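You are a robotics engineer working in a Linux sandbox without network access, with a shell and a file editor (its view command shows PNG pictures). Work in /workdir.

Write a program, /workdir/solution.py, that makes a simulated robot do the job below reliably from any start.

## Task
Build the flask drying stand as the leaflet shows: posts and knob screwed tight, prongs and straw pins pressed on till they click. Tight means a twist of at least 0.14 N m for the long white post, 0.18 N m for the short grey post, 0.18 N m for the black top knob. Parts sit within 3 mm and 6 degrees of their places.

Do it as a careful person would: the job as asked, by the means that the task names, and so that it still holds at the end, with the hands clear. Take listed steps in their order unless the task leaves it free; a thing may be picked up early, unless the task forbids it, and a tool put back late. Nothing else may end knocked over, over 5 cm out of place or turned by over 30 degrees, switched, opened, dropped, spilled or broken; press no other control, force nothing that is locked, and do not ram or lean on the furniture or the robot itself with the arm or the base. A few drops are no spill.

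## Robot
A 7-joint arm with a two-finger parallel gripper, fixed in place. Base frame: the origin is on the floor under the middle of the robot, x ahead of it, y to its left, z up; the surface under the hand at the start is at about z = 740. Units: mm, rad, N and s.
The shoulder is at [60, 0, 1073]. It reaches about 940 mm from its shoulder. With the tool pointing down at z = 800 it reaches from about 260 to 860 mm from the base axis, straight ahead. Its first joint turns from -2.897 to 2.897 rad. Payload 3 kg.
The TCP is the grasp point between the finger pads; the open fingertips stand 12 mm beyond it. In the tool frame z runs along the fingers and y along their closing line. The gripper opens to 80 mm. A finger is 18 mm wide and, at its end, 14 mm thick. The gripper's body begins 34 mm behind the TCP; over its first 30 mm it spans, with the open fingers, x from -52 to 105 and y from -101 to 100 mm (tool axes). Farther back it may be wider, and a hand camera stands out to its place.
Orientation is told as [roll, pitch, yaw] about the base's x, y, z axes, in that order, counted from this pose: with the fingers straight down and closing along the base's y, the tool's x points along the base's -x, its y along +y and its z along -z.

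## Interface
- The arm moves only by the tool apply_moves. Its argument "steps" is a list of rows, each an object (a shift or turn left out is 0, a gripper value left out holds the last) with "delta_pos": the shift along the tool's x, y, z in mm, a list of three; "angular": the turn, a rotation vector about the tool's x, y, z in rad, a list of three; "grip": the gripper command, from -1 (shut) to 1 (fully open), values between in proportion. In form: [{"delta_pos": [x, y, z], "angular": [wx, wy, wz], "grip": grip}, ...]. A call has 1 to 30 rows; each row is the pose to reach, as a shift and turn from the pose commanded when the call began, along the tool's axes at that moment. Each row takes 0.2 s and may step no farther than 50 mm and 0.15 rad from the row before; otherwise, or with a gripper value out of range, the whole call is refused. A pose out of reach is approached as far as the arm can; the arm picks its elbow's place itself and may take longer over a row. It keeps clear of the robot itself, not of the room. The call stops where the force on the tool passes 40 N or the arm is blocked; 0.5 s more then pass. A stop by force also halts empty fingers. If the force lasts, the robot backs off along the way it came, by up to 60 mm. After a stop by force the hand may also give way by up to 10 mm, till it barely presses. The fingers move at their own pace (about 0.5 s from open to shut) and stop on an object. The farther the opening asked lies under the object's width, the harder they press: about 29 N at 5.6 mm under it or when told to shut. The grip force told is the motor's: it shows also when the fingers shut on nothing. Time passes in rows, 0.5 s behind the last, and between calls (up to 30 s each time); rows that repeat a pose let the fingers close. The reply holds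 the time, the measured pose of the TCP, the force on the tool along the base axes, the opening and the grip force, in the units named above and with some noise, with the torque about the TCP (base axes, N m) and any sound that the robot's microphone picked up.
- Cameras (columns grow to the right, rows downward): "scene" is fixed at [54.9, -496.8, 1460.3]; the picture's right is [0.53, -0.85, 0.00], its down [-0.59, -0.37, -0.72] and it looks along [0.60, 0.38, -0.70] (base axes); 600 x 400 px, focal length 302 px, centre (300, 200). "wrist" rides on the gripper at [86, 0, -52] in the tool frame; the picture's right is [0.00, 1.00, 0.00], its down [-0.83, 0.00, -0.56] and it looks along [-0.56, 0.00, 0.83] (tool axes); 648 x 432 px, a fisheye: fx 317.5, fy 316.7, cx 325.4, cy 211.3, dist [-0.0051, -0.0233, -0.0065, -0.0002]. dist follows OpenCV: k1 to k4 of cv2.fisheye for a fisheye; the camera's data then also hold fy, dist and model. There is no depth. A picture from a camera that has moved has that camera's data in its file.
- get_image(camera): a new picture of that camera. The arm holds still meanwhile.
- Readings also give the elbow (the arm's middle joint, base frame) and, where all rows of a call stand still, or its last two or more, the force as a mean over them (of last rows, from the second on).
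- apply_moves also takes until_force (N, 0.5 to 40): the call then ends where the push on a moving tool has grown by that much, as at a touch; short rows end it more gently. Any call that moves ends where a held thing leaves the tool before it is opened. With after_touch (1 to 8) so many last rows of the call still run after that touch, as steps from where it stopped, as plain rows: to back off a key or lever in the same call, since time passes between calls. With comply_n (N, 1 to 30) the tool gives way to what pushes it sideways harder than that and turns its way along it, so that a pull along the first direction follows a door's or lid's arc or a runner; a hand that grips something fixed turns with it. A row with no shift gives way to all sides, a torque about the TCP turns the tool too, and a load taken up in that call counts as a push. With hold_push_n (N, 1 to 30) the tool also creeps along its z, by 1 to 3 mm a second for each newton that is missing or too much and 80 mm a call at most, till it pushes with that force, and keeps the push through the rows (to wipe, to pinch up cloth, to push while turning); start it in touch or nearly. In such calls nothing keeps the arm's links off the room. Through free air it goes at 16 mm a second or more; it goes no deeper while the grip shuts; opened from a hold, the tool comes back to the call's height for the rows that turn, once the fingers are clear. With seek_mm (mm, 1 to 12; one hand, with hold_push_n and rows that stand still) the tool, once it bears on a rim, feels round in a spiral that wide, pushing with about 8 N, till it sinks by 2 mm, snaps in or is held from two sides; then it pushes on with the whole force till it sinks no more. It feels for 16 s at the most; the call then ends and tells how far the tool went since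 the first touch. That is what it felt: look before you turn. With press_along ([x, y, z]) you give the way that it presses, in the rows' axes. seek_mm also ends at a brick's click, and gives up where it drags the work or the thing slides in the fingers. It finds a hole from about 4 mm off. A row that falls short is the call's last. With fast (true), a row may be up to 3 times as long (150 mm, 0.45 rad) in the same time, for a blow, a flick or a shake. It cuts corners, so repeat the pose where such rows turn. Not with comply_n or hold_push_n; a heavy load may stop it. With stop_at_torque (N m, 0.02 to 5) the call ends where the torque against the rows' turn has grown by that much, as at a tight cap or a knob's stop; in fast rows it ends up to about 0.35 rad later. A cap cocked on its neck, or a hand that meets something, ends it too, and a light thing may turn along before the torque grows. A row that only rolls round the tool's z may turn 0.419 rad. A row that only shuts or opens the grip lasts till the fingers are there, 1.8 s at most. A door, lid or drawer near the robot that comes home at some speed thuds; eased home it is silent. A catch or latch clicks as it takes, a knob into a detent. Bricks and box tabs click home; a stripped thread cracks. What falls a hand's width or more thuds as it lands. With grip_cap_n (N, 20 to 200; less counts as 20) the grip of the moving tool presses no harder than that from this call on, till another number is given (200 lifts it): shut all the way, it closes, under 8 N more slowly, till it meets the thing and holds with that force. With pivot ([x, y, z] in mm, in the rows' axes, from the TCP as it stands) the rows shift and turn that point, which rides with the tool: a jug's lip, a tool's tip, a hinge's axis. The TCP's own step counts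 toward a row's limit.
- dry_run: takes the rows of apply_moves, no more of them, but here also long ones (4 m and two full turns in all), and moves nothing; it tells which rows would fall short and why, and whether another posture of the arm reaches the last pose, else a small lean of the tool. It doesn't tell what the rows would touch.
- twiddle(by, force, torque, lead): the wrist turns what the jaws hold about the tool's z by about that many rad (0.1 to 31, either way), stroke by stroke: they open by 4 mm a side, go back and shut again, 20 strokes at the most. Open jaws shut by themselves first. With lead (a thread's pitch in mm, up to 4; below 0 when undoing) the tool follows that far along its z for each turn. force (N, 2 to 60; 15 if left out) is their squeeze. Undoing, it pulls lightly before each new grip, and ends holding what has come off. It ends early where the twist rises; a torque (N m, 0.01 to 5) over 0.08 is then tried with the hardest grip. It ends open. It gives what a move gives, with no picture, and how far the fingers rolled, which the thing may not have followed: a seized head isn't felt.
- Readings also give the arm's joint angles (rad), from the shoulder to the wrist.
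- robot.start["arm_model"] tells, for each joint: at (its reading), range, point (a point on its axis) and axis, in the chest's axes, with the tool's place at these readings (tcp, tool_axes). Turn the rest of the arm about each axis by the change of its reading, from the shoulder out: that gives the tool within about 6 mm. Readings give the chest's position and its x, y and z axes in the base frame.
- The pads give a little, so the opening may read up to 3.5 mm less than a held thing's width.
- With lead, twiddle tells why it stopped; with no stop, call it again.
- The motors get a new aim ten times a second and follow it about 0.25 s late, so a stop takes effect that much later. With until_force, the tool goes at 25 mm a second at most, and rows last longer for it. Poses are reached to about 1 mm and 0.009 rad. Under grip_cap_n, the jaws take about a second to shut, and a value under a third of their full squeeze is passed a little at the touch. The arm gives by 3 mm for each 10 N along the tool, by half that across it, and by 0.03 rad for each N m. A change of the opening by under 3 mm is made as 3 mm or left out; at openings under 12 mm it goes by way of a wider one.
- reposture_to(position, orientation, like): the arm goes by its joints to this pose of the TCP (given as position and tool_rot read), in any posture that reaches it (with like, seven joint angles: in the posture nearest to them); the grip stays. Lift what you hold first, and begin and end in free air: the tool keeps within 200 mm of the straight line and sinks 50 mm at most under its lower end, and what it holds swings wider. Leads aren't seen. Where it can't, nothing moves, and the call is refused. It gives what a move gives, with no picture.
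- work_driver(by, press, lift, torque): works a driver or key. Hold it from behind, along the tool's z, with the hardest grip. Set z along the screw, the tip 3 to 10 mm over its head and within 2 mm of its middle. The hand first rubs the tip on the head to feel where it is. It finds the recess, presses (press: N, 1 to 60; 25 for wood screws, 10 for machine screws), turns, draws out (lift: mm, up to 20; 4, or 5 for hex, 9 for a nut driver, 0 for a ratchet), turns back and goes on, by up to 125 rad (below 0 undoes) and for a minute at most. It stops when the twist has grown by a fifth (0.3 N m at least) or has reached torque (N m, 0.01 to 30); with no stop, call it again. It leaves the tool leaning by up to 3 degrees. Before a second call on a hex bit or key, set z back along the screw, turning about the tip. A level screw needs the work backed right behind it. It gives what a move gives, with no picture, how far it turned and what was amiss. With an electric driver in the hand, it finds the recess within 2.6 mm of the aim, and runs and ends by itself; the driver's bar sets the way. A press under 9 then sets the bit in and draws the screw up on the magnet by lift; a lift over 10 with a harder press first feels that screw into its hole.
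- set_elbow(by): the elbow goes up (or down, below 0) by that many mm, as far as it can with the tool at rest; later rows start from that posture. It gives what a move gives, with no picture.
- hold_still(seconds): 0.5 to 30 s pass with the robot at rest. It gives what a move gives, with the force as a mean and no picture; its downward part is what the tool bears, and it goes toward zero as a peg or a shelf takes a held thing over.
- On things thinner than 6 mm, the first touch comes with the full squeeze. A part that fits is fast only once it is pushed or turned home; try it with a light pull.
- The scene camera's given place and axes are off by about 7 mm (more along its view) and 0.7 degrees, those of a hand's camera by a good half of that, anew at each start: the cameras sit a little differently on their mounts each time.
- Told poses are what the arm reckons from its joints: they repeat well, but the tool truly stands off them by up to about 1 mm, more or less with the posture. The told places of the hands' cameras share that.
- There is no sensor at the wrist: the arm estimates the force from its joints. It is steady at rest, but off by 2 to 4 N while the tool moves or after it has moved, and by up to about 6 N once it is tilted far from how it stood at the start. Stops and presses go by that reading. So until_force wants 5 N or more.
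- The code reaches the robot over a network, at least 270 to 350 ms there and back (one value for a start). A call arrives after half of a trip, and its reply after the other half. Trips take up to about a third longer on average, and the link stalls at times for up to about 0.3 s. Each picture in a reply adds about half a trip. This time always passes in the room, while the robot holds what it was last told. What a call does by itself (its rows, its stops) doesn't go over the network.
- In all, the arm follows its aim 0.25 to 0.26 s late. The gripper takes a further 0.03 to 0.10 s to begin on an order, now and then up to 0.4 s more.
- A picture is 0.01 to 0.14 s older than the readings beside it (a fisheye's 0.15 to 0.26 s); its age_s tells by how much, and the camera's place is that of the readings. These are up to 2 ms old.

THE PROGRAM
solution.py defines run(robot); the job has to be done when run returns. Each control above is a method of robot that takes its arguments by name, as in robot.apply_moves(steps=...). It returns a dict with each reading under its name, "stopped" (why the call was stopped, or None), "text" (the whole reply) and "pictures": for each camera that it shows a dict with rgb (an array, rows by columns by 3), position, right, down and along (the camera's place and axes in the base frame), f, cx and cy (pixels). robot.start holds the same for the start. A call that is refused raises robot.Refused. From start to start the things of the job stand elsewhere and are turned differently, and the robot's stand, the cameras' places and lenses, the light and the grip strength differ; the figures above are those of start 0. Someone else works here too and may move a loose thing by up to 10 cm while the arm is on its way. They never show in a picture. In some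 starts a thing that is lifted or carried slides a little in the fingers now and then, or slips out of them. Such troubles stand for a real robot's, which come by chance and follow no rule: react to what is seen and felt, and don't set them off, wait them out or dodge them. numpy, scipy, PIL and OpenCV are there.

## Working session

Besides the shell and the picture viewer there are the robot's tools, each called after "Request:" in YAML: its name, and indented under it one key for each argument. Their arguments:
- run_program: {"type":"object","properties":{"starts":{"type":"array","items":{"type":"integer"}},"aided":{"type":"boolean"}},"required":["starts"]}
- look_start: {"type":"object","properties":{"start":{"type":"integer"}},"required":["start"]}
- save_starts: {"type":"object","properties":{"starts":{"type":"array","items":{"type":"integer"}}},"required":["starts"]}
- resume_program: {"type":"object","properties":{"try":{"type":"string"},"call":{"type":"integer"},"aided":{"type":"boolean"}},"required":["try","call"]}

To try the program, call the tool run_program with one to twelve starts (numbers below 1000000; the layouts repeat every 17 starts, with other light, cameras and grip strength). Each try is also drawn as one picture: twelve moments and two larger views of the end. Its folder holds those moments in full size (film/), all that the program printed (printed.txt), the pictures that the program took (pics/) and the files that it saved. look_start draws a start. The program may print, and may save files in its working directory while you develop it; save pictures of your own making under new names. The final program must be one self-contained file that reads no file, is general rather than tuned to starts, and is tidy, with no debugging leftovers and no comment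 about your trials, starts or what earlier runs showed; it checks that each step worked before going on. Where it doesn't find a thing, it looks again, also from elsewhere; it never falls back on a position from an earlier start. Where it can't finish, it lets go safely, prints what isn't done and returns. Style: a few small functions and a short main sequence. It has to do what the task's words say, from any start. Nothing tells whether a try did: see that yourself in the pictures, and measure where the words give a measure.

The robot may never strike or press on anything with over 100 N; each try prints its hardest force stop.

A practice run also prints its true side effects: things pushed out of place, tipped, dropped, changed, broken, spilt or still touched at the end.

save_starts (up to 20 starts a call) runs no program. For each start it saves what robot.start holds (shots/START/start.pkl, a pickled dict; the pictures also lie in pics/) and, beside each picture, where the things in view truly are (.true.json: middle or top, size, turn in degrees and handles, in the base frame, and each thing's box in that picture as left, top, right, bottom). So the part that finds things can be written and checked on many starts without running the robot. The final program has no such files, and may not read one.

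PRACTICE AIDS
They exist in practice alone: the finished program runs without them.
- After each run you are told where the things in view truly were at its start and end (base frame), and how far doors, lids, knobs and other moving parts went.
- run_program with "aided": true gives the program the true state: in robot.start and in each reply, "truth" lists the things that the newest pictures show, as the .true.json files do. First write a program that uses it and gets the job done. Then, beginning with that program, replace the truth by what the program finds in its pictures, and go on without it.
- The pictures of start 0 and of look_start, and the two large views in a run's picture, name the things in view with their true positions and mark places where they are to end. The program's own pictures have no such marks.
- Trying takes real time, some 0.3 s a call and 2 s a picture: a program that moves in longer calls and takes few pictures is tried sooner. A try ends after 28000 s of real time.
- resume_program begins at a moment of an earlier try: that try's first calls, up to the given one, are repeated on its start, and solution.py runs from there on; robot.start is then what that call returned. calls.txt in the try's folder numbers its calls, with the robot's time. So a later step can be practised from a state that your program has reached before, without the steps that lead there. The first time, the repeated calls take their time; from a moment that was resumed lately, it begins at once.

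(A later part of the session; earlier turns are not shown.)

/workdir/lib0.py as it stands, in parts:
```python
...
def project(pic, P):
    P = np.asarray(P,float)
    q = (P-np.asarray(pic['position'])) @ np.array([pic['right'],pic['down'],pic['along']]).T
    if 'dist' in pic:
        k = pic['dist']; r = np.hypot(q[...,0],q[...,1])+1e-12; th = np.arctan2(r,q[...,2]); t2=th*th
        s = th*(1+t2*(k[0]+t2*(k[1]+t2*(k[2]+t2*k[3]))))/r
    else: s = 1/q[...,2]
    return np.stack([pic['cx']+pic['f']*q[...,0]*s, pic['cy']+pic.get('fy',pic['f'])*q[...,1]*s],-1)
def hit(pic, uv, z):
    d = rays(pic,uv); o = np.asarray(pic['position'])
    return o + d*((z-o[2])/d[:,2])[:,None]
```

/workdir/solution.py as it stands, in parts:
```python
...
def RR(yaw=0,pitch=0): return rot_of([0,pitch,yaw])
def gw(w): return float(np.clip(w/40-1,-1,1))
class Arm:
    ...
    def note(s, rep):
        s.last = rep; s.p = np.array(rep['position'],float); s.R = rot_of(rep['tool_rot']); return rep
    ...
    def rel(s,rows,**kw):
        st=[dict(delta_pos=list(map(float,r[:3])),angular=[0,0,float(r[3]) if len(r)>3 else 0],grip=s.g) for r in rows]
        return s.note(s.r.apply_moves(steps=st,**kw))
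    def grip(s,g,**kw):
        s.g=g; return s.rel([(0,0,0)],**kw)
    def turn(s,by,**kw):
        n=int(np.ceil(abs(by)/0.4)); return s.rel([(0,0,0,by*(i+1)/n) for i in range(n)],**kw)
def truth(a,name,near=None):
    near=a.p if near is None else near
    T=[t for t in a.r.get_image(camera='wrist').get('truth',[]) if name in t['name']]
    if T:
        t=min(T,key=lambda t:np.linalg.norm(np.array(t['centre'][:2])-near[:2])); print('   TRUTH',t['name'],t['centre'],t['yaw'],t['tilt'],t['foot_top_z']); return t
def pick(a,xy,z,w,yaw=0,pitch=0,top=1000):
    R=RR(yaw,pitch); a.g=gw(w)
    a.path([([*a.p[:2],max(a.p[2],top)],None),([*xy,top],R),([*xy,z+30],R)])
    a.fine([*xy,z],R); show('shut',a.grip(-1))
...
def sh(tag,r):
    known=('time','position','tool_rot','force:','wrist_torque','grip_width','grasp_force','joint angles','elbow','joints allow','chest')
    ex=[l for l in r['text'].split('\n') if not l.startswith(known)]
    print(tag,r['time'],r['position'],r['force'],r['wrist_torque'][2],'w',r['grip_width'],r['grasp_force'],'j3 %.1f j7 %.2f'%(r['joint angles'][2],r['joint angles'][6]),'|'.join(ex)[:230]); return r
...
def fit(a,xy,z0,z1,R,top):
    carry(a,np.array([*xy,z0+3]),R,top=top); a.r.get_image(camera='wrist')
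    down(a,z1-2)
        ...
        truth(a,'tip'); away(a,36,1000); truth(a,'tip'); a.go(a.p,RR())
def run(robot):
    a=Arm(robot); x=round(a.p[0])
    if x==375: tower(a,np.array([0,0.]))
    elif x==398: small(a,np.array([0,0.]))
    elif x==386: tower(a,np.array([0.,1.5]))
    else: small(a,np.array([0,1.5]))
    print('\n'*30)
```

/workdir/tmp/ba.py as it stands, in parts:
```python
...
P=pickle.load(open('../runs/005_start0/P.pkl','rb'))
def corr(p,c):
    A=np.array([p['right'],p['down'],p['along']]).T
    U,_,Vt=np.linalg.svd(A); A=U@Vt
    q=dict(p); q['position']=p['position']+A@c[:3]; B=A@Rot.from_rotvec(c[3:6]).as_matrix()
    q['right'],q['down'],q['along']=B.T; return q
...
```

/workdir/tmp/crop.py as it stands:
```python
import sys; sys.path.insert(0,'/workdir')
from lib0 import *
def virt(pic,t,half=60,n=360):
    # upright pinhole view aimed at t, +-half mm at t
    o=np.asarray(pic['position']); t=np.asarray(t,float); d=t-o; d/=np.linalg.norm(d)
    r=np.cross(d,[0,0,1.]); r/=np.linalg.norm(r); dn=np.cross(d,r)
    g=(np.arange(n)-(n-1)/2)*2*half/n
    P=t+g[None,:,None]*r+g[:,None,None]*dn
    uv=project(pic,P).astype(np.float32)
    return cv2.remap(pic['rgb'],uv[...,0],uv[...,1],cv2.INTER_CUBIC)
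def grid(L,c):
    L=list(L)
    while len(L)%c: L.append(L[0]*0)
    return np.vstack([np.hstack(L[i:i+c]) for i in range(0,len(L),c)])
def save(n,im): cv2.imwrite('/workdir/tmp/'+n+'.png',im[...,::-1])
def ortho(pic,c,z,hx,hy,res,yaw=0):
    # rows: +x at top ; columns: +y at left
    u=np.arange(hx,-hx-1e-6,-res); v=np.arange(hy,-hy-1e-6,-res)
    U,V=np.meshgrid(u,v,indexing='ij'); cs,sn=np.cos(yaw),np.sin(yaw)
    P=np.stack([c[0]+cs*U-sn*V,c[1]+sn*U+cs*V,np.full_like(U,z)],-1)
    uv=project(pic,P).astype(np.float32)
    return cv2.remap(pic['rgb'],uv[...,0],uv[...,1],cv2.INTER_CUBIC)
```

View /workdir/tmp/a.png

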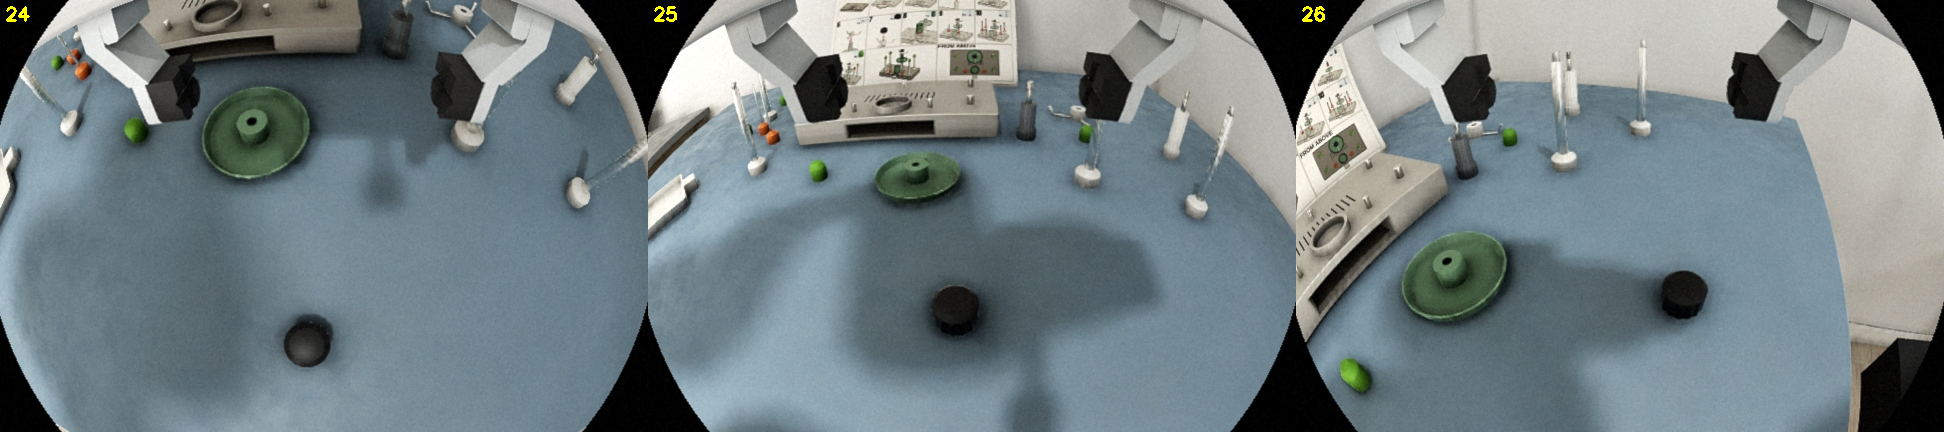

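```bash
cd /workdir/tmp; python3 - <<'E'
from ba import *
c=np.load('cal0.npy')[6:]
p=corr(P[24],c)
X=hit(p,[647-306.5,431-344],762)[0]; print(X)
o=ortho(p,X,762,30,30,0.125)
cv2.circle(o,(240,240),128,(255,0,0),1)
o2=ortho(corr(P[25],c),X,762,30,30,0.125); cv2.circle(o2,(240,240),128,(255,0,0),1)
o3=ortho(corr(P[26],c),X,762,30,30,0.125); cv2.circle(o3,(240,240),128,(255,0,0),1)
save('a',np.hstack([o,o2,o3]))
E
```

```text
[ 365.03260065 -123.20687951  762.        ]
```

View /workdir/tmp/a.png

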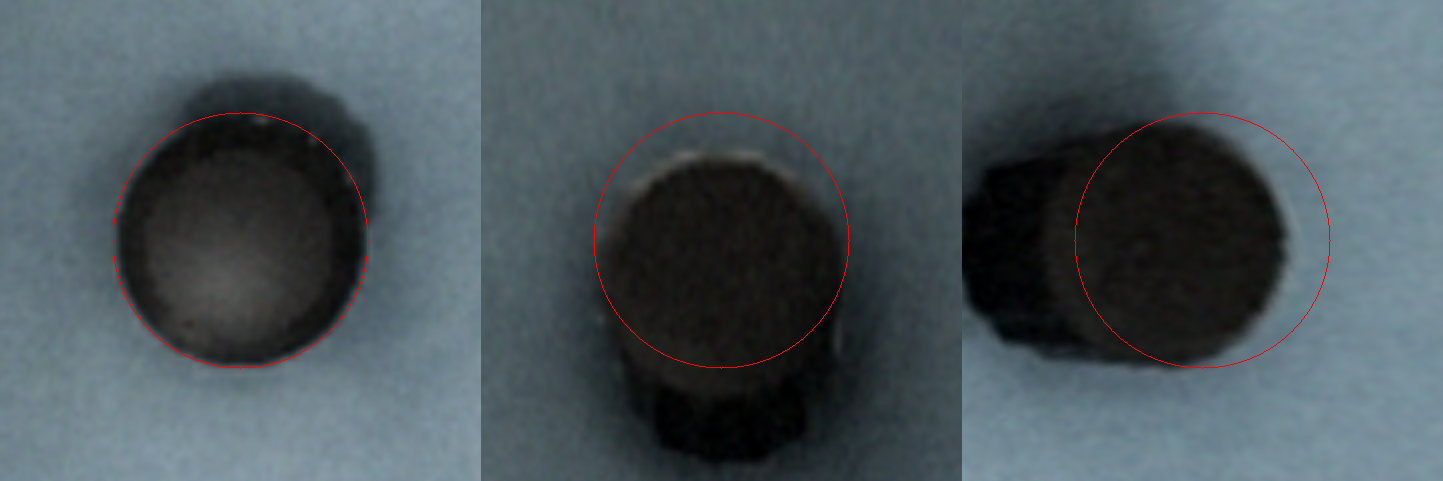

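```bash
cd /workdir; python3 - <<'E'
s=open('solution.py').read()
s=s[:s.index('def run(robot)')]+'''
def run(robot):
    st=dict(robot.start)
    if 'position' not in st: st=robot.hold_still(seconds=0.5); robot.start=st
    a=Arm(robot); T=S
    pick(a,(365.3,-123.1),740+15,46,top=880); fit(a,T+[0,1],960+15,952+15,RR(),1060)
    sh('press',a.rel([(0,0,0)]*3,hold_push_n=6))
    def tq(tag):
        v=[robot.hold_still(seconds=0.5)['wrist_torque'][2] for i in range(5)]; print(tag,v)
    for t in (0.3,0.3,0.3,0.4,0.5,0.6,0.8,1.2):
        r=a.note(a.r.twiddle(by=25 if t==0.3 else 3,lead=1.25,torque=t)); sh('twiddle %.2f'%t,r); print(r['text'][-300:].replace('\\n','|')); truth(a,'hanger'); truth(a,'grey'); truth(a,'long'); truth(a,'knob')
    a.g=gw(44); a.grip(a.g); tq('open'); a.grip(-1); tq('shut')
    for k in range(4): sh('turn',a.turn(0.1)); tq('t')
    a.grip(gw(44)); tq('open'); truth(a,'hanger'); truth(a,'grey'); truth(a,'long')
    a.grip(-1)
    for k in range(8): sh('unturn',a.turn(-0.03)); tq('t')
    a.grip(gw(44)); tq('open'); truth(a,'hanger'); truth(a,'grey'); truth(a,'long')
    print('\\n'*30)
'''
open('solution.py','w').write(s)
E
```

```text
(no output)
```

Request:
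resume_program:
  try: "013_start34"
  call: 102
  aided: true

```text
start 34: the program ran to its end; ended at 657 s after 153 calls; force stops 0; side effects: none; picture: runs/014_start34/film.png
truly, at the start (base frame, mm): white drip tray middle [501.0, 343.0, 750.0], turned 53.0 degrees; green prong tip middle [877.0, 295.0, 752.0], turned -163.0 degrees; green prong tip middle [721.0, 297.0, 752.0], turned -58.0 degrees; green prong tip middle [649.0, -299.0, 752.0], turned 76.0 degrees; green prong tip middle [548.0, 51.0, 752.0], turned 33.0 degrees; brush cup middle [781.0, 181.0, 776.0], turned 166.0 degrees; green lid dish middle [539.0, -73.0, 750.0], turned -103.0 degrees; seal hanger middle [742.0, -319.0, 750.0], turned 48.0 degrees; flask prong middle [578.0, 171.0, 809.0], turned 19.0 degrees; flask prong middle [787.0, 279.0, 809.0], turned 68.0 degrees; flask prong middle [539.0, -266.0, 809.0], turned 100.0 degrees; flask prong middle [487.0, -398.0, 809.0], turned 78.0 degrees; straw pin middle [671.0, 197.0, 790.0], turned -56.0 degrees; straw pin middle [718.0, 249.0, 790.0], turned -124.0 degrees; long white post middle [624.0, -439.0, 795.0], turned 20.0 degrees; short grey post middle [650.0, -209.0, 782.0], turned -50.0 degrees
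truly, at the end (base frame, mm): white drip tray middle [501.0, 343.0, 750.0], turned 53.0 degrees; green prong tip middle [877.0, 295.0, 752.0], turned -163.0 degrees; green prong tip middle [721.0, 297.0, 752.0], turned -58.0 degrees; green prong tip middle [649.0, -299.0, 752.0], turned 76.0 degrees; green prong tip middle [548.0, 51.0, 752.0], turned 33.0 degrees; brush cup middle [781.0, 181.0, 776.0], turned 166.0 degrees; green lid dish middle [765.0, -19.0, 866.0], turned -93.0 degrees; seal hanger middle [772.0, -29.0, 938.0], turned 36.0 degrees; flask prong middle [578.0, 171.0, 809.0], turned 19.0 degrees; flask prong middle [787.0, 279.0, 809.0], turned 68.0 degrees; flask prong middle [539.0, -266.0, 809.0], turned 100.0 degrees; flask prong middle [487.0, -398.0, 809.0], turned 78.0 degrees; straw pin middle [671.0, 197.0, 790.0], turned -56.0 degrees; straw pin middle [718.0, 249.0, 790.0], turned -124.0 degrees; long white post middle [765.0, -19.0, 833.0], turned 31.0 degrees; short grey post middle [765.0, -19.0, 918.0], turned -63.0 degrees
: 48.5|grasp_force: 0.0|joint angles: [0.129, 0.592, -0.199, 1.501, 0.136, 1.063, 1.162]|elbow: [303.1, 15.0, 1290.0]|chest position: [0.0, -0.1, 1073.0]|chest axes: [[1.0, 0.0, 0.0], [0.0, 1.0, 0.0], [0.0, 0.0, 1.0]]|fingers rolled: 3.002|strokes: 3
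   TRUTH seal hanger [771.0, -30.0, 938.0] 25.0 0 [928.0, 948.0]
   TRUTH short grey post [765.0, -19.0, 918.0] -73.0 0 [876.0, 960.0]
   TRUTH long white post [765.0, -19.0, 833.0] 20.0 0 [778.0, 888.0]
open [0.12, 0.11, 0.11, 0.11, 0.12]
shut [0.11, 0.11, 0.1, 0.11, 0.12]
turn 543.2 [765.3, -18.6, 967.3] [0.6, 0.2, 1.5] 0.29 w 31.2 25.2 j3 -0.2 j7 1.25 
t [0.21, 0.18, 0.16, 0.16, 0.15]
turn 551.1 [765.2, -18.1, 967.3] [0.5, -0.1, 1.1] 0.27 w 31.0 25.1 j3 -0.2 j7 1.34 
t [0.22, 0.27, 0.21, 0.18, 0.15]
turn 558.8 [765.3, -18.4, 967.2] [-1.1, 0.2, 1.7] 0.46 w 31.0 25.4 j3 -0.2 j7 1.43 
t [0.35, 0.26, 0.21, 0.18, 0.17]
turn 566.7 [765.3, -18.5, 967.2] [0.6, -1.1, 1.8] 0.23 w 31.5 25.9 j3 -0.3 j7 1.53 
t [0.18, 0.12, 0.07, 0.05, 0.04]
open [-0.09, -0.09, -0.09, -0.1, -0.1]
   TRUTH seal hanger [771.0, -30.0, 938.0] 25.0 0 [928.0, 948.0]
   TRUTH short grey post [765.0, -19.0, 918.0] -73.0 0 [876.0, 960.0]
   TRUTH long white post [765.0, -19.0, 833.0] 20.0 0 [778.0, 888.0]
unturn 585.4 [765.3, -18.5, 967.2] [-0.5, 1.6, 0.9] -0.28 w 31.2 26.2 j3 -0.3 j7 1.52 
t [-0.22, -0.18, -0.14, -0.11, -0.12]
unturn 593.2 [765.3, -18.5, 967.2] [-0.1, 1.6, 0.9] -0.26 w 31.2 26.2 j3 -0.3 j7 1.49 
t [-0.25, -0.19, -0.16, -0.14, -0.12]
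unturn 601.0 [765.3, -18.5, 967.2] [1.8, 0.6, 1.8] -0.21 w 31.2 25.5 j3 -0.2 j7 1.46 
t [-0.15, -0.11, -0.07, -0.05, -0.03]
unturn 608.9 [765.3, -18.5, 967.3] [0.8, 0.0, 1.0] -0.25 w 31.2 26.3 j3 -0.2 j7 1.43 
t [-0.17, -0.13, -0.1, -0.07, -0.07]
unturn 616.7 [765.3, -18.5, 967.3] [0.7, 0.1, 1.7] -0.35 w 31.2 26.1 j3 -0.2 j7 1.41 
t [-0.31, -0.26, -0.22, -0.21, -0.2]
unturn 624.7 [765.3, -18.5, 967.3] [0.5, -0.3, 2.3] -0.36 w 31.2 26.3 j3 -0.2 j7 1.38 
t [-0.28, -0.23, -0.21, -0.19, -0.19]
unturn 632.6 [765.3, -18.5, 967.3] [1.4, 0.0, 1.8] -0.27 w 31.2 26.0 j3 -0.2 j7 1.35 
t [-0.21, -0.16, -0.13, -0.12, -0.12]
unturn 640.5 [765.3, -18.5, 967.3] [1.1, 0.8, 1.5] -0.17 w 31.2 25.7 j3 -0.2 j7 1.32 
t [-0.11, -0.08, -0.06, -0.06, -0.04]
open [0.01, 0.01, 0.02, 0.01, 0.01]
   TRUTH seal hanger [772.0, -29.0, 938.0] 36.0 0 [928.0, 948.0]
   TRUTH short grey post [765.0, -19.0, 918.0] -63.0 0 [876.0, 960.0]
   TRUTH long white post [765.0, -19.0, 833.0] 31.0 0 [778.0, 888.0]
```

```bash
cd /workdir; grep -v "^\[" runs/014_start34/printed.txt | grep -v "^[a-z_ 0-9:.,\[-]*|" | cut -c1-290 | head -50
```

```text
shut 236.9 [365.1, -123.1, 755.3] [1.1, -1.4, 1.3] 0.25 w 31.2 26.0 j3 0.0 j7 -0.93 mean force: [0.49, -1.13, 1.42]
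down 248.0 [765.4, -19.1, 970.2] [0.1, -1.1, 10.7] 0.15 w 31.2 25.7 j3 -0.2 j7 -0.09 
press 249.4 [765.4, -19.1, 970.2] [1.6, -1.5, 5.9] 0.14 w 31.2 26.0 j3 -0.2 j7 -0.08 mean force: [1.14, -1.44, 7.29]
twiddle 0.30 312.2 [765.2, -19.0, 967.0] [0.0, -0.4, 1.0] 0.02 w 48.5 0.0 j3 -0.4 j7 1.95 mean force: [-0.08, -0.35, 1.02]|fingers rolled: 17.802|strokes: 7
1.02]|wrist_torque: [0.02, 0.02, 0.02]|grip_width: 48.5|grasp_force: 0.0|joint angles: [0.272, 0.609, -0.377, 1.513, 0.241, 1.054, 1.946]|elbow: [303.2, 36.1, 1288.1]|chest position: [0.0, -0.1, 1073.0]|chest axes: [[1.0, 0.0, 0.0], [0.0, 1.0, 0.0], [0.0, 0.0, 1.0]]|fingers rolled: 17.802|
   TRUTH seal hanger [771.0, -29.0, 938.0] 30.0 0 [928.0, 948.0]
   TRUTH short grey post [765.0, -19.0, 918.0] -69.0 0 [876.0, 960.0]
   TRUTH long white post [765.0, -19.0, 833.0] 20.0 0 [778.0, 888.0]
twiddle 0.30 376.6 [765.0, -19.6, 965.0] [0.7, -0.3, 0.9] 0.01 w 48.2 0.0 j3 -0.3 j7 1.81 mean force: [0.69, 0.06, 0.99]|fingers rolled: 15.533|strokes: 6
 0.99]|wrist_torque: [-0.1, 0.08, 0.01]|grip_width: 48.2|grasp_force: 0.0|joint angles: [0.232, 0.611, -0.328, 1.499, 0.208, 1.07, 1.806]|elbow: [304.9, 30.0, 1287.1]|chest position: [0.0, -0.1, 1073.0]|chest axes: [[1.0, 0.0, 0.0], [0.0, 1.0, 0.0], [0.0, 0.0, 1.0]]|fingers rolled: 15.533|
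   TRUTH seal hanger [771.0, -29.0, 938.0] 30.0 0 [928.0, 948.0]
   TRUTH short grey post [765.0, -19.0, 918.0] -69.0 0 [876.0, 960.0]
   TRUTH long white post [765.0, -19.0, 833.0] 20.0 0 [778.0, 888.0]
twiddle 0.30 413.8 [764.8, -19.3, 964.1] [0.1, 0.4, 0.4] -0.02 w 48.5 0.1 j3 0.1 j7 -0.61 mean force: [-0.03, 0.28, 0.37]|fingers rolled: 4.538|strokes: 4|stopped: the twist at the wrist rose to the torque asked for
   TRUTH seal hanger [771.0, -29.0, 938.0] 30.0 0 [928.0, 948.0]
   TRUTH short grey post [765.0, -19.0, 918.0] -68.0 0 [876.0, 960.0]
   TRUTH long white post [765.0, -19.0, 833.0] 21.0 0 [778.0, 888.0]
twiddle 0.40 429.4 [764.4, -19.4, 964.2] [2.0, 0.9, 0.8] -0.14 w 48.5 0.0 j3 0.0 j7 -0.26 mean force: [1.89, 0.91, 0.8]|fingers rolled: 0.297|strokes: 2|stopped: the twist at the wrist rose to the torque asked for
   TRUTH seal hanger [772.0, -29.0, 938.0] 33.0 0 [928.0, 948.0]
   TRUTH short grey post [765.0, -19.0, 918.0] -65.0 0 [876.0, 960.0]
   TRUTH long white post [765.0, -19.0, 833.0] 24.0 0 [778.0, 888.0]
twiddle 0.50 450.3 [764.3, -19.4, 964.5] [0.7, -0.3, 1.6] 0.14 w 48.2 0.1 j3 -0.1 j7 0.59 mean force: [0.63, 0.37, 1.37]|fingers rolled: 3.002|strokes: 3
 1.37]|wrist_torque: [-0.01, 0.17, 0.14]|grip_width: 48.2|grasp_force: 0.1|joint angles: [0.059, 0.588, -0.108, 1.503, 0.072, 1.061, 0.588]|elbow: [304.1, 5.0, 1289.9]|chest position: [0.0, -0.1, 1073.0]|chest axes: [[1.0, 0.0, 0.0], [0.0, 1.0, 0.0], [0.0, 0.0, 1.0]]|fingers rolled: 3.002|
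   TRUTH seal hanger [771.0, -30.0, 938.0] 28.0 0 [928.0, 948.0]
   TRUTH short grey post [765.0, -19.0, 918.0] -71.0 0 [876.0, 960.0]
   TRUTH long white post [765.0, -19.0, 833.0] 20.0 0 [778.0, 888.0]
twiddle 0.60 472.1 [763.7, -15.9, 964.6] [1.0, 0.1, 0.4] -0.08 w 48.5 0.0 j3 -0.3 j7 1.45 mean force: [1.25, 0.14, 0.3]|fingers rolled: 3.002|strokes: 2
0.3]|wrist_torque: [-0.14, 0.09, -0.08]|grip_width: 48.5|grasp_force: 0.0|joint angles: [0.178, 0.597, -0.255, 1.506, 0.166, 1.063, 1.445]|elbow: [302.9, 23.0, 1289.1]|chest position: [0.0, -0.1, 1073.0]|chest axes: [[1.0, 0.0, 0.0], [0.0, 1.0, 0.0], [0.0, 0.0, 1.0]]|fingers rolled: 3.002|
   TRUTH seal hanger [771.0, -30.0, 938.0] 27.0 0 [928.0, 948.0]
   TRUTH short grey post [765.0, -19.0, 918.0] -72.0 0 [876.0, 960.0]
   TRUTH long white post [765.0, -19.0, 833.0] 20.0 0 [778.0, 888.0]
twiddle 0.80 497.8 [765.2, -19.0, 966.8] [1.7, -0.7, 1.0] -0.1 w 48.2 0.1 j3 -0.2 j7 1.30 mean force: [1.67, -0.73, 0.97]|fingers rolled: 3.002|strokes: 3
3, 0.97]|wrist_torque: [-0.14, 0.25, -0.1]|grip_width: 48.2|grasp_force: 0.1|joint angles: [0.15, 0.595, -0.225, 1.499, 0.152, 1.065, 1.3]|elbow: [303.8, 18.0, 1289.2]|chest position: [0.0, -0.1, 1073.0]|chest axes: [[1.0, 0.0, 0.0], [0.0, 1.0, 0.0], [0.0, 0.0, 1.0]]|fingers rolled: 3.002|
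   TRUTH seal hanger [771.0, -30.0, 938.0] 26.0 0 [928.0, 948.0]
   TRUTH short grey post [765.0, -19.0, 918.0] -73.0 0 [876.0, 960.0]
   TRUTH long white post [765.0, -19.0, 833.0] 20.0 0 [778.0, 888.0]
twiddle 1.20 523.2 [765.3, -18.4, 967.2] [0.2, -1.4, 0.9] 0.12 w 48.5 0.0 j3 -0.2 j7 1.16 mean force: [0.01, -1.34, 0.93]|fingers rolled: 3.002|strokes: 3
 0.93]|wrist_torque: [0.06, 0.12, 0.12]|grip_width: 48.5|grasp_force: 0.0|joint angles: [0.129, 0.592, -0.199, 1.501, 0.136, 1.063, 1.162]|elbow: [303.1, 15.0, 1290.0]|chest position: [0.0, -0.1, 1073.0]|chest axes: [[1.0, 0.0, 0.0], [0.0, 1.0, 0.0], [0.0, 0.0, 1.0]]|fingers rolled: 3.002|
   TRUTH seal hanger [771.0, -30.0, 938.0] 25.0 0 [928.0, 948.0]
   TRUTH short grey post [765.0, -19.0, 918.0] -73.0 0 [876.0, 960.0]
   TRUTH long white post [765.0, -19.0, 833.0] 20.0 0 [778.0, 888.0]
open [0.12, 0.11, 0.11, 0.11, 0.12]
shut [0.11, 0.11, 0.1, 0.11, 0.12]
turn 543.2 [765.3, -18.6, 967.3] [0.6, 0.2, 1.5] 0.29 w 31.2 25.2 j3 -0.2 j7 1.25 
t [0.21, 0.18, 0.16, 0.16, 0.15]
turn 551.1 [765.2, -18.1, 967.3] [0.5, -0.1, 1.1] 0.27 w 31.0 25.1 j3 -0.2 j7 1.34 
t [0.22, 0.27, 0.21, 0.18, 0.15]
turn 558.8 [765.3, -18.4, 967.2] [-1.1, 0.2, 1.7] 0.46 w 31.0 25.4 j3 -0.2 j7 1.43 
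t [0.35, 0.26, 0.21, 0.18, 0.17]
turn 566.7 [765.3, -18.5, 967.2] [0.6, -1.1, 1.8] 0.23 w 31.5 25.9 j3 -0.3 j7 1.53 
```

```bash
cd /workdir; ls runs/013_start0/pics/*wrist.png | xargs -n1 basename | tr '\n' ' '; echo; ls runs/013_start17/pics/*wrist.png | xargs -n1 basename| tr '\n' ' '; echo; ls runs/014_start34/pics/*wrist.png | xargs -n1 basename| tr '\n' ' '; python3 - <<'E'
import cv2,glob,numpy as np
def g(run,i): 
    f=sorted(glob.glob(f'/workdir/runs/{run}/pics/*_wrist.png'))[i]; im=cv2.imread(f)[::-1,::-1].copy(); cv2.putText(im,f.split('/')[-1][:3],(5,20),0,0.6,(0,255,255),2); return im
L=[g('013_start0',1),g('013_start0',8),g('013_start0',10),g('013_start0',17),g('014_start34',1),g('013_start17',1),g('013_start17',3),g('013_start17',11),g('013_start17',27)]
cv2.imwrite('/workdir/tmp/a.png',np.vstack([np.hstack(L[i:i+3]) for i in range(0,9,3)]))
E
```

```text
000_wrist.png 010_wrist.png 019_wrist.png 026_wrist.png 032_wrist.png 039_wrist.png 044_wrist.png 047_wrist.png 061_wrist.png 066_wrist.png 076_wrist.png 085_wrist.png 091_wrist.png 097_wrist.png 103_wrist.png 108_wrist.png 111_wrist.png 123_wrist.png 128_wrist.png 131_wrist.png 
000_wrist.png 010_wrist.png 015_wrist.png 024_wrist.png 027_wrist.png 032_wrist.png 035_wrist.png 045_wrist.png 048_wrist.png 053_wrist.png 056_wrist.png 067_wrist.png 070_wrist.png 075_wrist.png 078_wrist.png 089_wrist.png 092_wrist.png 096_wrist.png 100_wrist.png 112_wrist.png 114_wrist.png 119_wrist.png 123_wrist.png 135_wrist.png 137_wrist.png 142_wrist.png 145_wrist.png 157_wrist.png 159_wrist.png 162_wrist.png 166_wrist.png 177_wrist.png 179_wrist.png 182_wrist.png 186_wrist.png 195_wrist.png 197_wrist.png 200_wrist.png 203_wrist.png 
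138_wrist.png 144_wrist.png 145_wrist.png 146_wrist.png 147_wrist.png 150_wrist.png 151_wrist.png 152_wrist.png 153_wrist.png 156_wrist.png 157_wrist.png 158_wrist.png 159_wrist.png 161_wrist.png 162_wrist.png 163_wrist.png 164_wrist.png 167_wrist.png 168_wrist.png 169_wrist.png 170_wrist.png 172_wrist.png 173_wrist.png 174_wrist.png 175_wrist.png 178_wrist.png 179_wrist.png 180_wrist.png 182_wrist.png 184_wrist.png 185_wrist.png 186_wrist.png 187_wrist.png 232_wrist.png 233_wrist.png 234_wrist.png 293_wrist.png 294_wrist.png 295_wrist.png 
```

View /workdir/tmp/a.png

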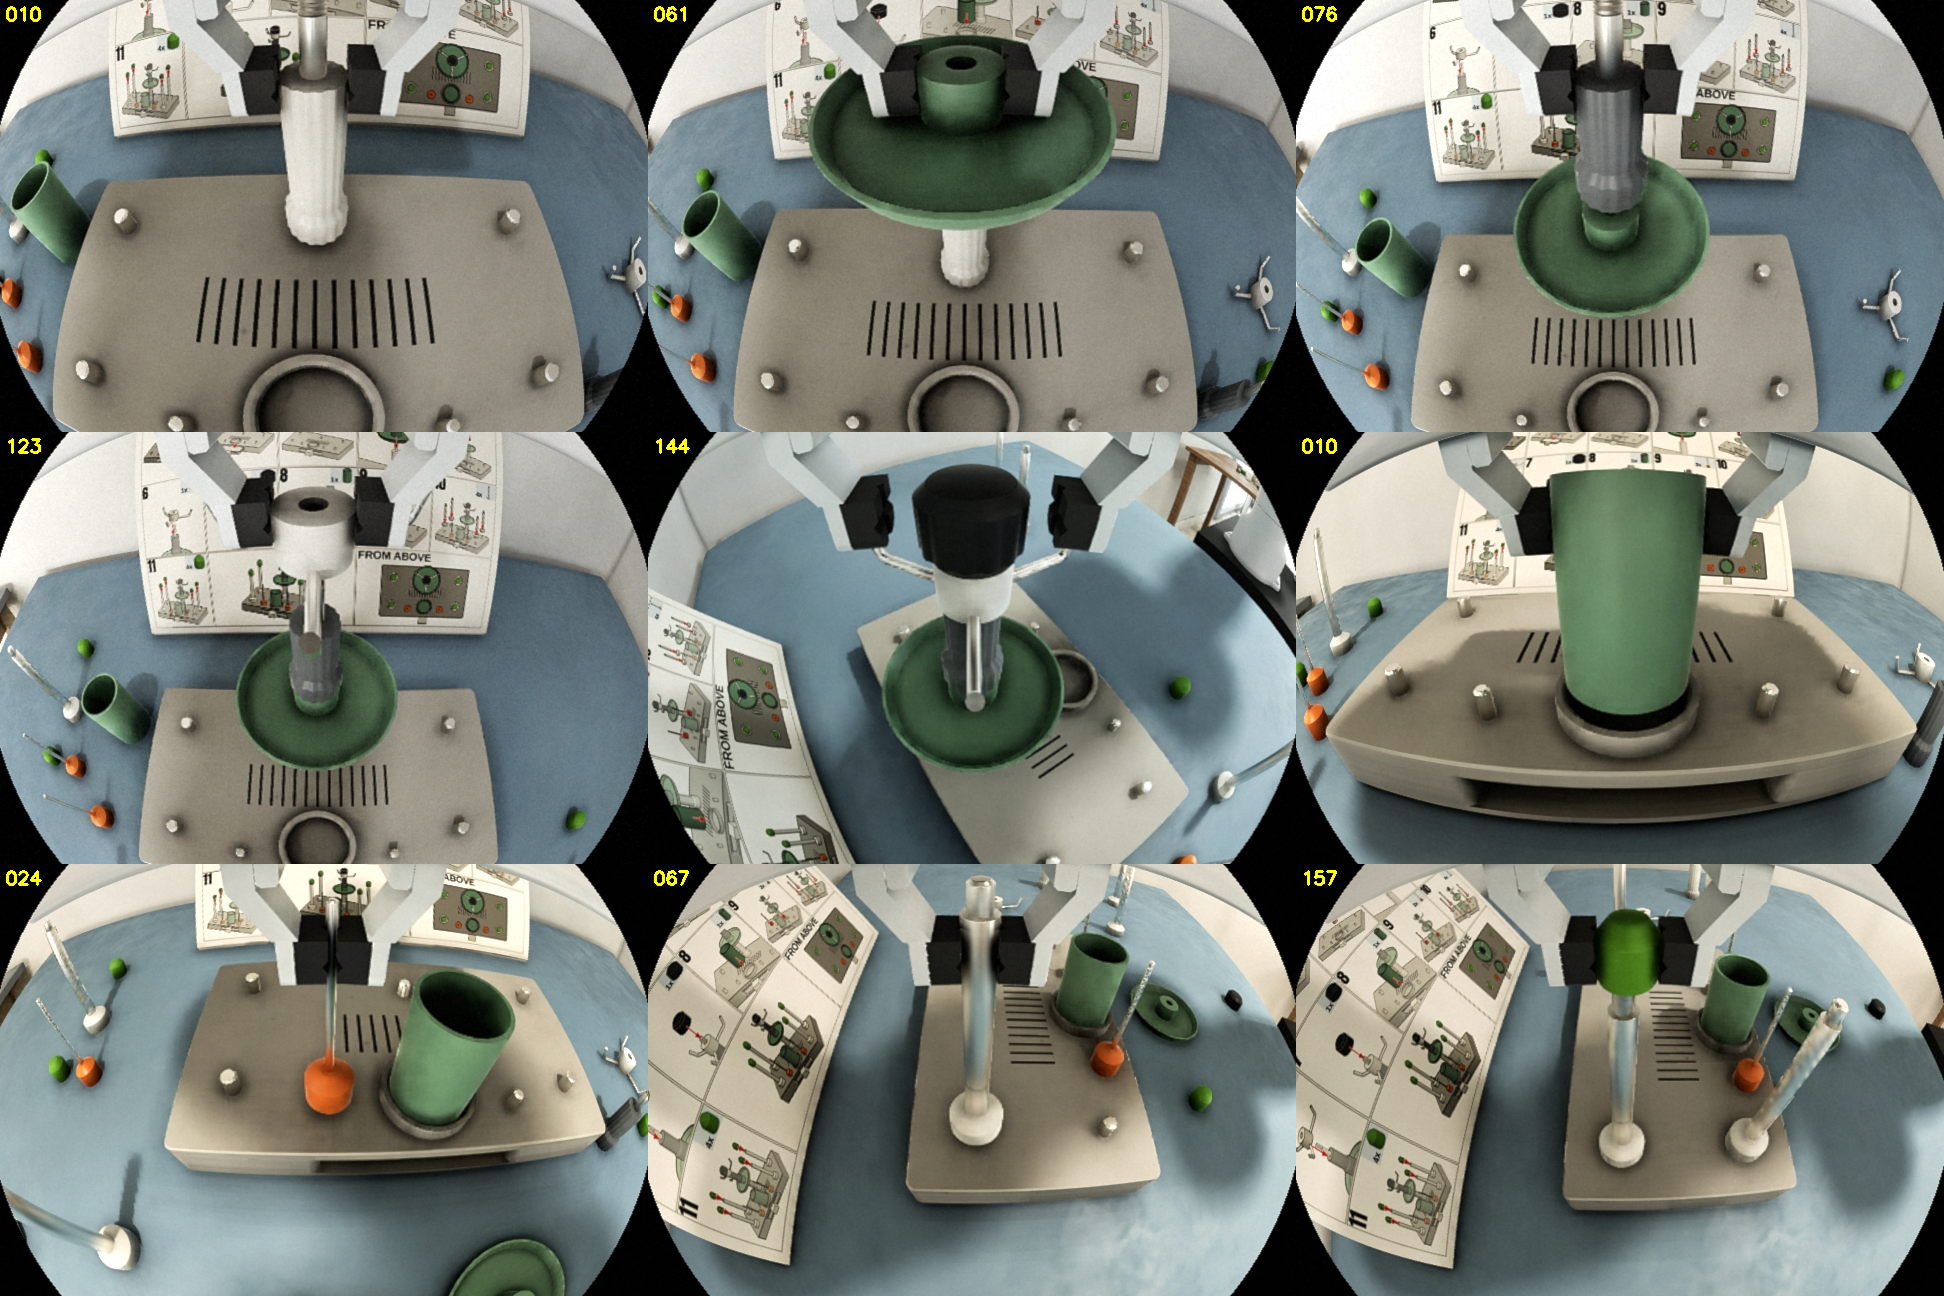

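```bash
cd /workdir/tmp; cat > st.py <<'E'
from crop import *
import json
def truth(s):
    T={}
    for f in ('scene','wrist'):
        for t in json.load(open(f'/workdir/shots/{s%17}/pics/000_{f}.true.json'))['things']: T[(t['name'],tuple(t['centre']))]=t
    return list(T.values())
if __name__=='__main__':
  np.set_printoptions(precision=2,suppress=True,linewidth=200)
  Z={'green prong tip':752,'brush cup':790,'green lid dish':744,'flask prong':749,'straw pin':750,'long white post':780,'short grey post':765,'white drip tray':744,'black top knob':752,'seal hanger':750}
  acc={}
  for s in range(1,13):
    P=pickle.load(open(f'../runs/011_start{s}/P.pkl','rb')); T=truth(s); tabs=[]
    for p in P[:6]:
        im=np.log(cv2.GaussianBlur(p['rgb'].astype(np.float32),(0,0),1)+8)
        g=np.stack(np.meshgrid(np.arange(350,900,20),np.arange(-500,500,20),[740.]),-1).reshape(-1,3); uv=project(p,g); ok=(abs(uv[:,0]-324)<280)&(uv[:,1]>10)&(uv[:,1]<280); u=uv[ok].astype(int)
        v=im[u[:,1],u[:,0]]; f=np.stack([v[:,0]-v[:,1],v[:,2]-v[:,1],v[:,1]],1); f=f[f[:,1]-f[:,0]>0.15]; tab=np.median(f,0); tabs.append(np.r_[tab,np.percentile(f[:,1]-f[:,0],[5,95]),np.percentile(f[:,2],[5,95])])
        for t in T:
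            c=np.array([*t['centre'][:2],Z[t['name']]]); 
            if 'dish' in t['name']: c[0]-=30
            u=project(p,c).astype(int)
            if abs(u[0]-324)<250 and 10<u[1]<270:
                v=im[u[1],u[0]]; acc.setdefault(t['name'],[]).append([v[0]-v[1],v[2]-v[1],v[1]-tab[2]])
    print(s,np.mean(tabs,0),len(T))
  for k,v in acc.items(): v=np.array(v); print(k,len(v),np.percentile(v,[3,25,50,75,97],axis=0).T.ravel())
E
python3 st.py
```

```text
1 [-0.2   0.13  4.79  0.27  0.36  4.2   5.1 ] 16
numpy/_core/fromnumeric.py:3860: RuntimeWarning: Mean of empty slice.
  return _methods._mean(a, axis=axis, dtype=dtype,
numpy/_core/_methods.py:136: RuntimeWarning: invalid value encountered in divide
  ret = um.true_divide(
Traceback (most recent call last):
  File "/workdir/tmp/st.py", line 17, in <module>
    v=im[u[:,1],u[:,0]]; f=np.stack([v[:,0]-v[:,1],v[:,2]-v[:,1],v[:,1]],1); f=f[f[:,1]-f[:,0]>0.15]; tab=np.median(f,0); tabs.append(np.r_[tab,np.percentile(f[:,1]-f[:,0],[5,95]),np.percentile(f[:,2],[5,95])])
                                                                                                                                                ~~~~~~~~~~~~~^^^^^^^^^^^^^^^^^^^^^^
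IndexError: index -1 is out of bounds for axis 0 with size 0
```

```bash
cd /workdir/tmp; python3 - <<'E'
from crop import *
L=[]
for s in range(1,13):
    P=pickle.load(open(f'../runs/011_start{s}/P.pkl','rb')); L.append(P[1]['rgb'][::-1,::-1])
save('a',grid(L,3))
E
```

```text
(no output)
```

View /workdir/tmp/a.png

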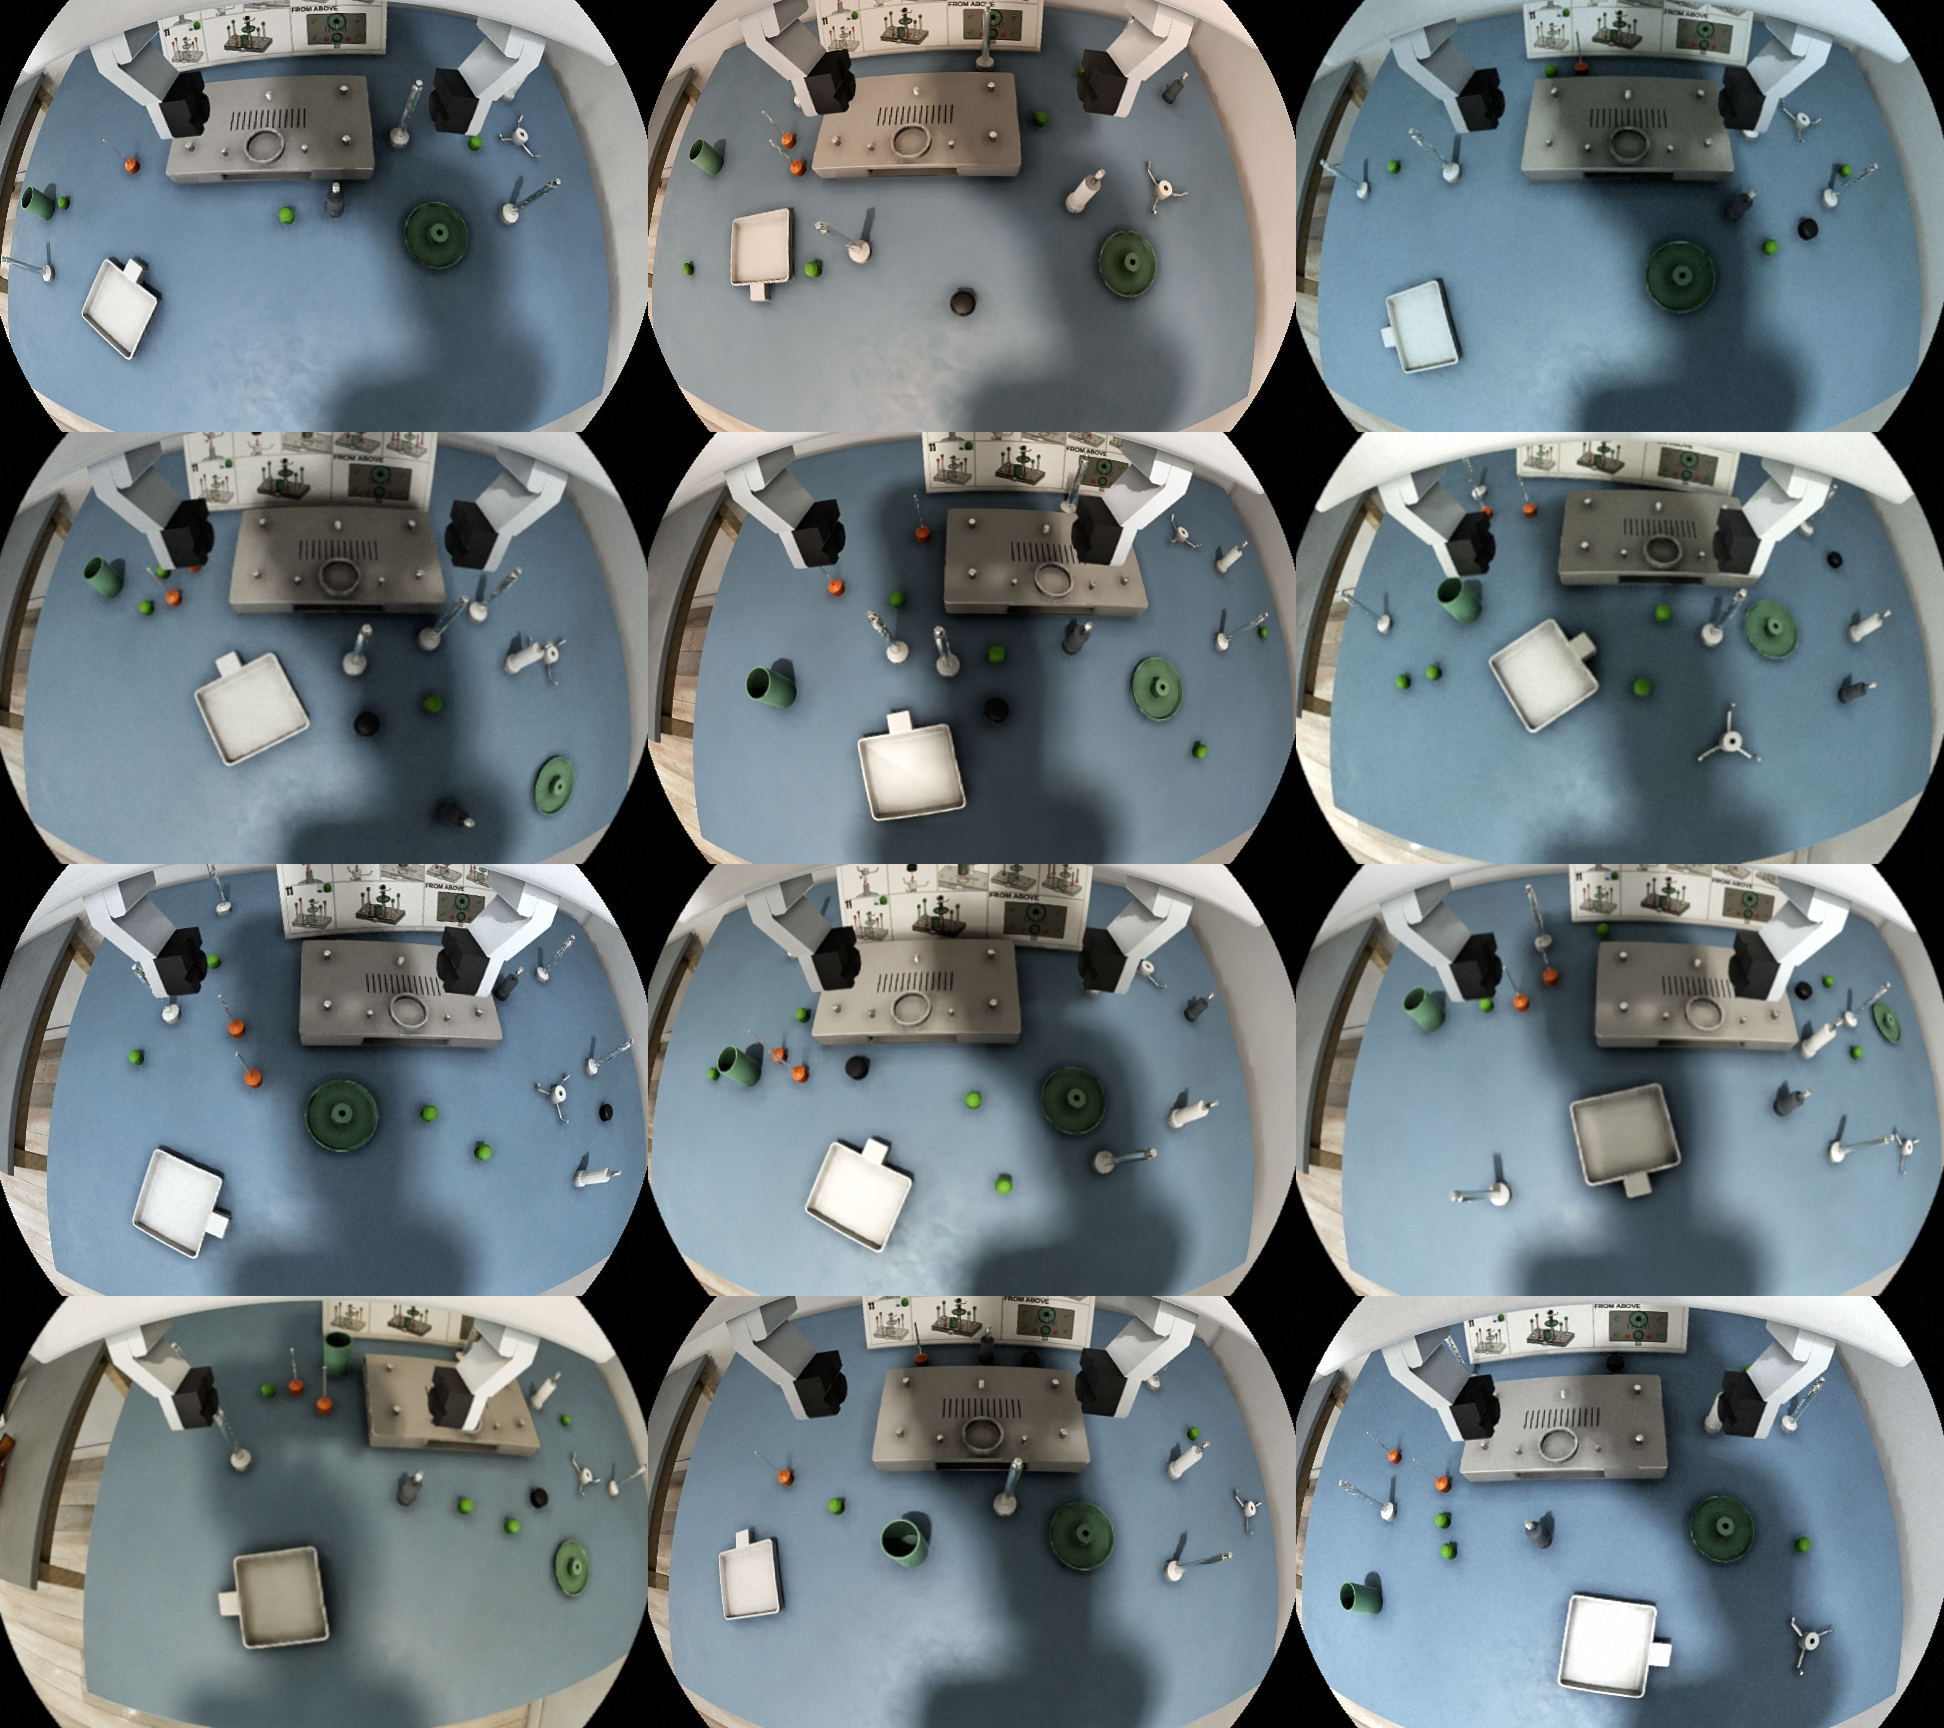

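```bash
cd /workdir/tmp; sed -i 's/ f=f\[f\[:,1\]-f\[:,0\]>0.15\];//; s/acc.setdefault(t\[.name.\],\[\]).append(\[v\[0\]-v\[1\],v\[2\]-v\[1\],v\[1\]-tab\[2\]\])/acc.setdefault(t["name"],[]).append([v[0]-v[1]-tab[0],v[2]-v[1]-tab[1],v[1]-tab[2]])/; s/np.percentile(f\[:,1\]-f\[:,0\],\[5,95\])/np.percentile(f[:,1]-f[:,0],[30,95])/' st.py; python3 st.py; python3 - <<'E'
from crop import *
L=[]
for s,k in ((2,1),(3,4),(4,1),(10,1),(11,4),(12,3)):
    p=pickle.load(open(f'../runs/011_start{s}/P.pkl','rb'))[k]
    im=np.log(cv2.GaussianBlur(p['rgb'].astype(np.float32),(0,0),0.8)+8)
    a=im[...,0]-im[...,1]; b=im[...,2]-im[...,1]; m=(slice(10,280),slice(80,570)); a-=np.median(a[m]); b-=np.median(b[m])
    L.append(p['rgb'][::-1,::-1]); L.append(np.clip(np.stack([128+a*400,np.full_like(a,128),128+b*400],-1),0,255).astype(np.uint8)[::-1,::-1]); L.append(np.clip(np.stack([40+(a-b)*500]*3,-1),0,255).astype(np.uint8)[::-1,::-1])
save('a',grid(L[:12],3))
E
```

```text
1 [-0.19  0.12  4.81  0.27  0.36  4.13  5.16] 16
2 [-0.05  0.01  4.86  0.01  0.11  4.27  5.16] 16
3 [-0.27  0.12  4.87  0.31  0.46  4.04  5.2 ] 16
4 [-0.18  0.09  4.83  0.09  0.33  4.03  5.2 ] 16
5 [-0.13  0.07  5.    0.15  0.24  4.18  5.31] 16
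6 [-0.22  0.09  4.83  0.2   0.36  4.22  5.17] 16
7 [-0.2   0.13  4.85  0.25  0.37  4.21  5.13] 16
8 [-0.16  0.07  4.91  0.06  0.26  3.97  5.25] 16
9 [-0.17  0.09  4.97  0.18  0.31  4.22  5.26] 16
10 [-0.11 -0.01  4.91  0.    0.19  4.36  5.16] 16
11 [-0.16  0.08  4.88  0.14  0.27  4.07  5.21] 16
12 [-0.21  0.14  4.91  0.29  0.4   4.16  5.25] 16
white drip tray 32 [ 0.13  0.17  0.19  0.2   0.22 -0.18 -0.16 -0.13 -0.11 -0.09  0.07  0.32  0.48  0.58  0.65]
green prong tip 128 [-0.44 -0.33 -0.29 -0.27 -0.2  -1.53 -1.34 -1.25 -1.17 -1.04 -0.81 -0.34 -0.05  0.16  0.36]
brush cup 24 [-0.35 -0.13 -0.09  0.04  0.17 -0.48 -0.37 -0.33 -0.2  -0.13 -2.63 -2.32 -1.15 -0.21  0.05]
flask prong 124 [ 0.14  0.17  0.19  0.2   0.22 -0.19 -0.16 -0.14 -0.12 -0.08 -0.24  0.13  0.38  0.49  0.64]
short grey post 36 [ 0.06  0.09  0.11  0.13  0.17 -0.11 -0.09 -0.08 -0.06 -0.05 -1.46 -1.18 -0.88 -0.53 -0.2 ]
green lid dish 28 [-0.19 -0.13 -0.12 -0.1  -0.08 -0.44 -0.4  -0.38 -0.36 -0.34 -1.03 -0.71 -0.33 -0.11  0.07]
straw pin 68 [ 0.62  0.75  0.86  0.93  1.07 -1.08 -0.9  -0.8  -0.73 -0.4  -1.29 -0.7  -0.25 -0.06  0.15]
seal hanger 26 [ 0.    0.14  0.16  0.19  0.24 -0.22 -0.16 -0.12 -0.11 -0.   -0.84 -0.12  0.25  0.39  0.58]
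long white post 30 [ 0.13  0.16  0.18  0.19  0.21 -0.18 -0.15 -0.13 -0.11 -0.07 -0.05  0.25  0.35  0.46  0.56]
```

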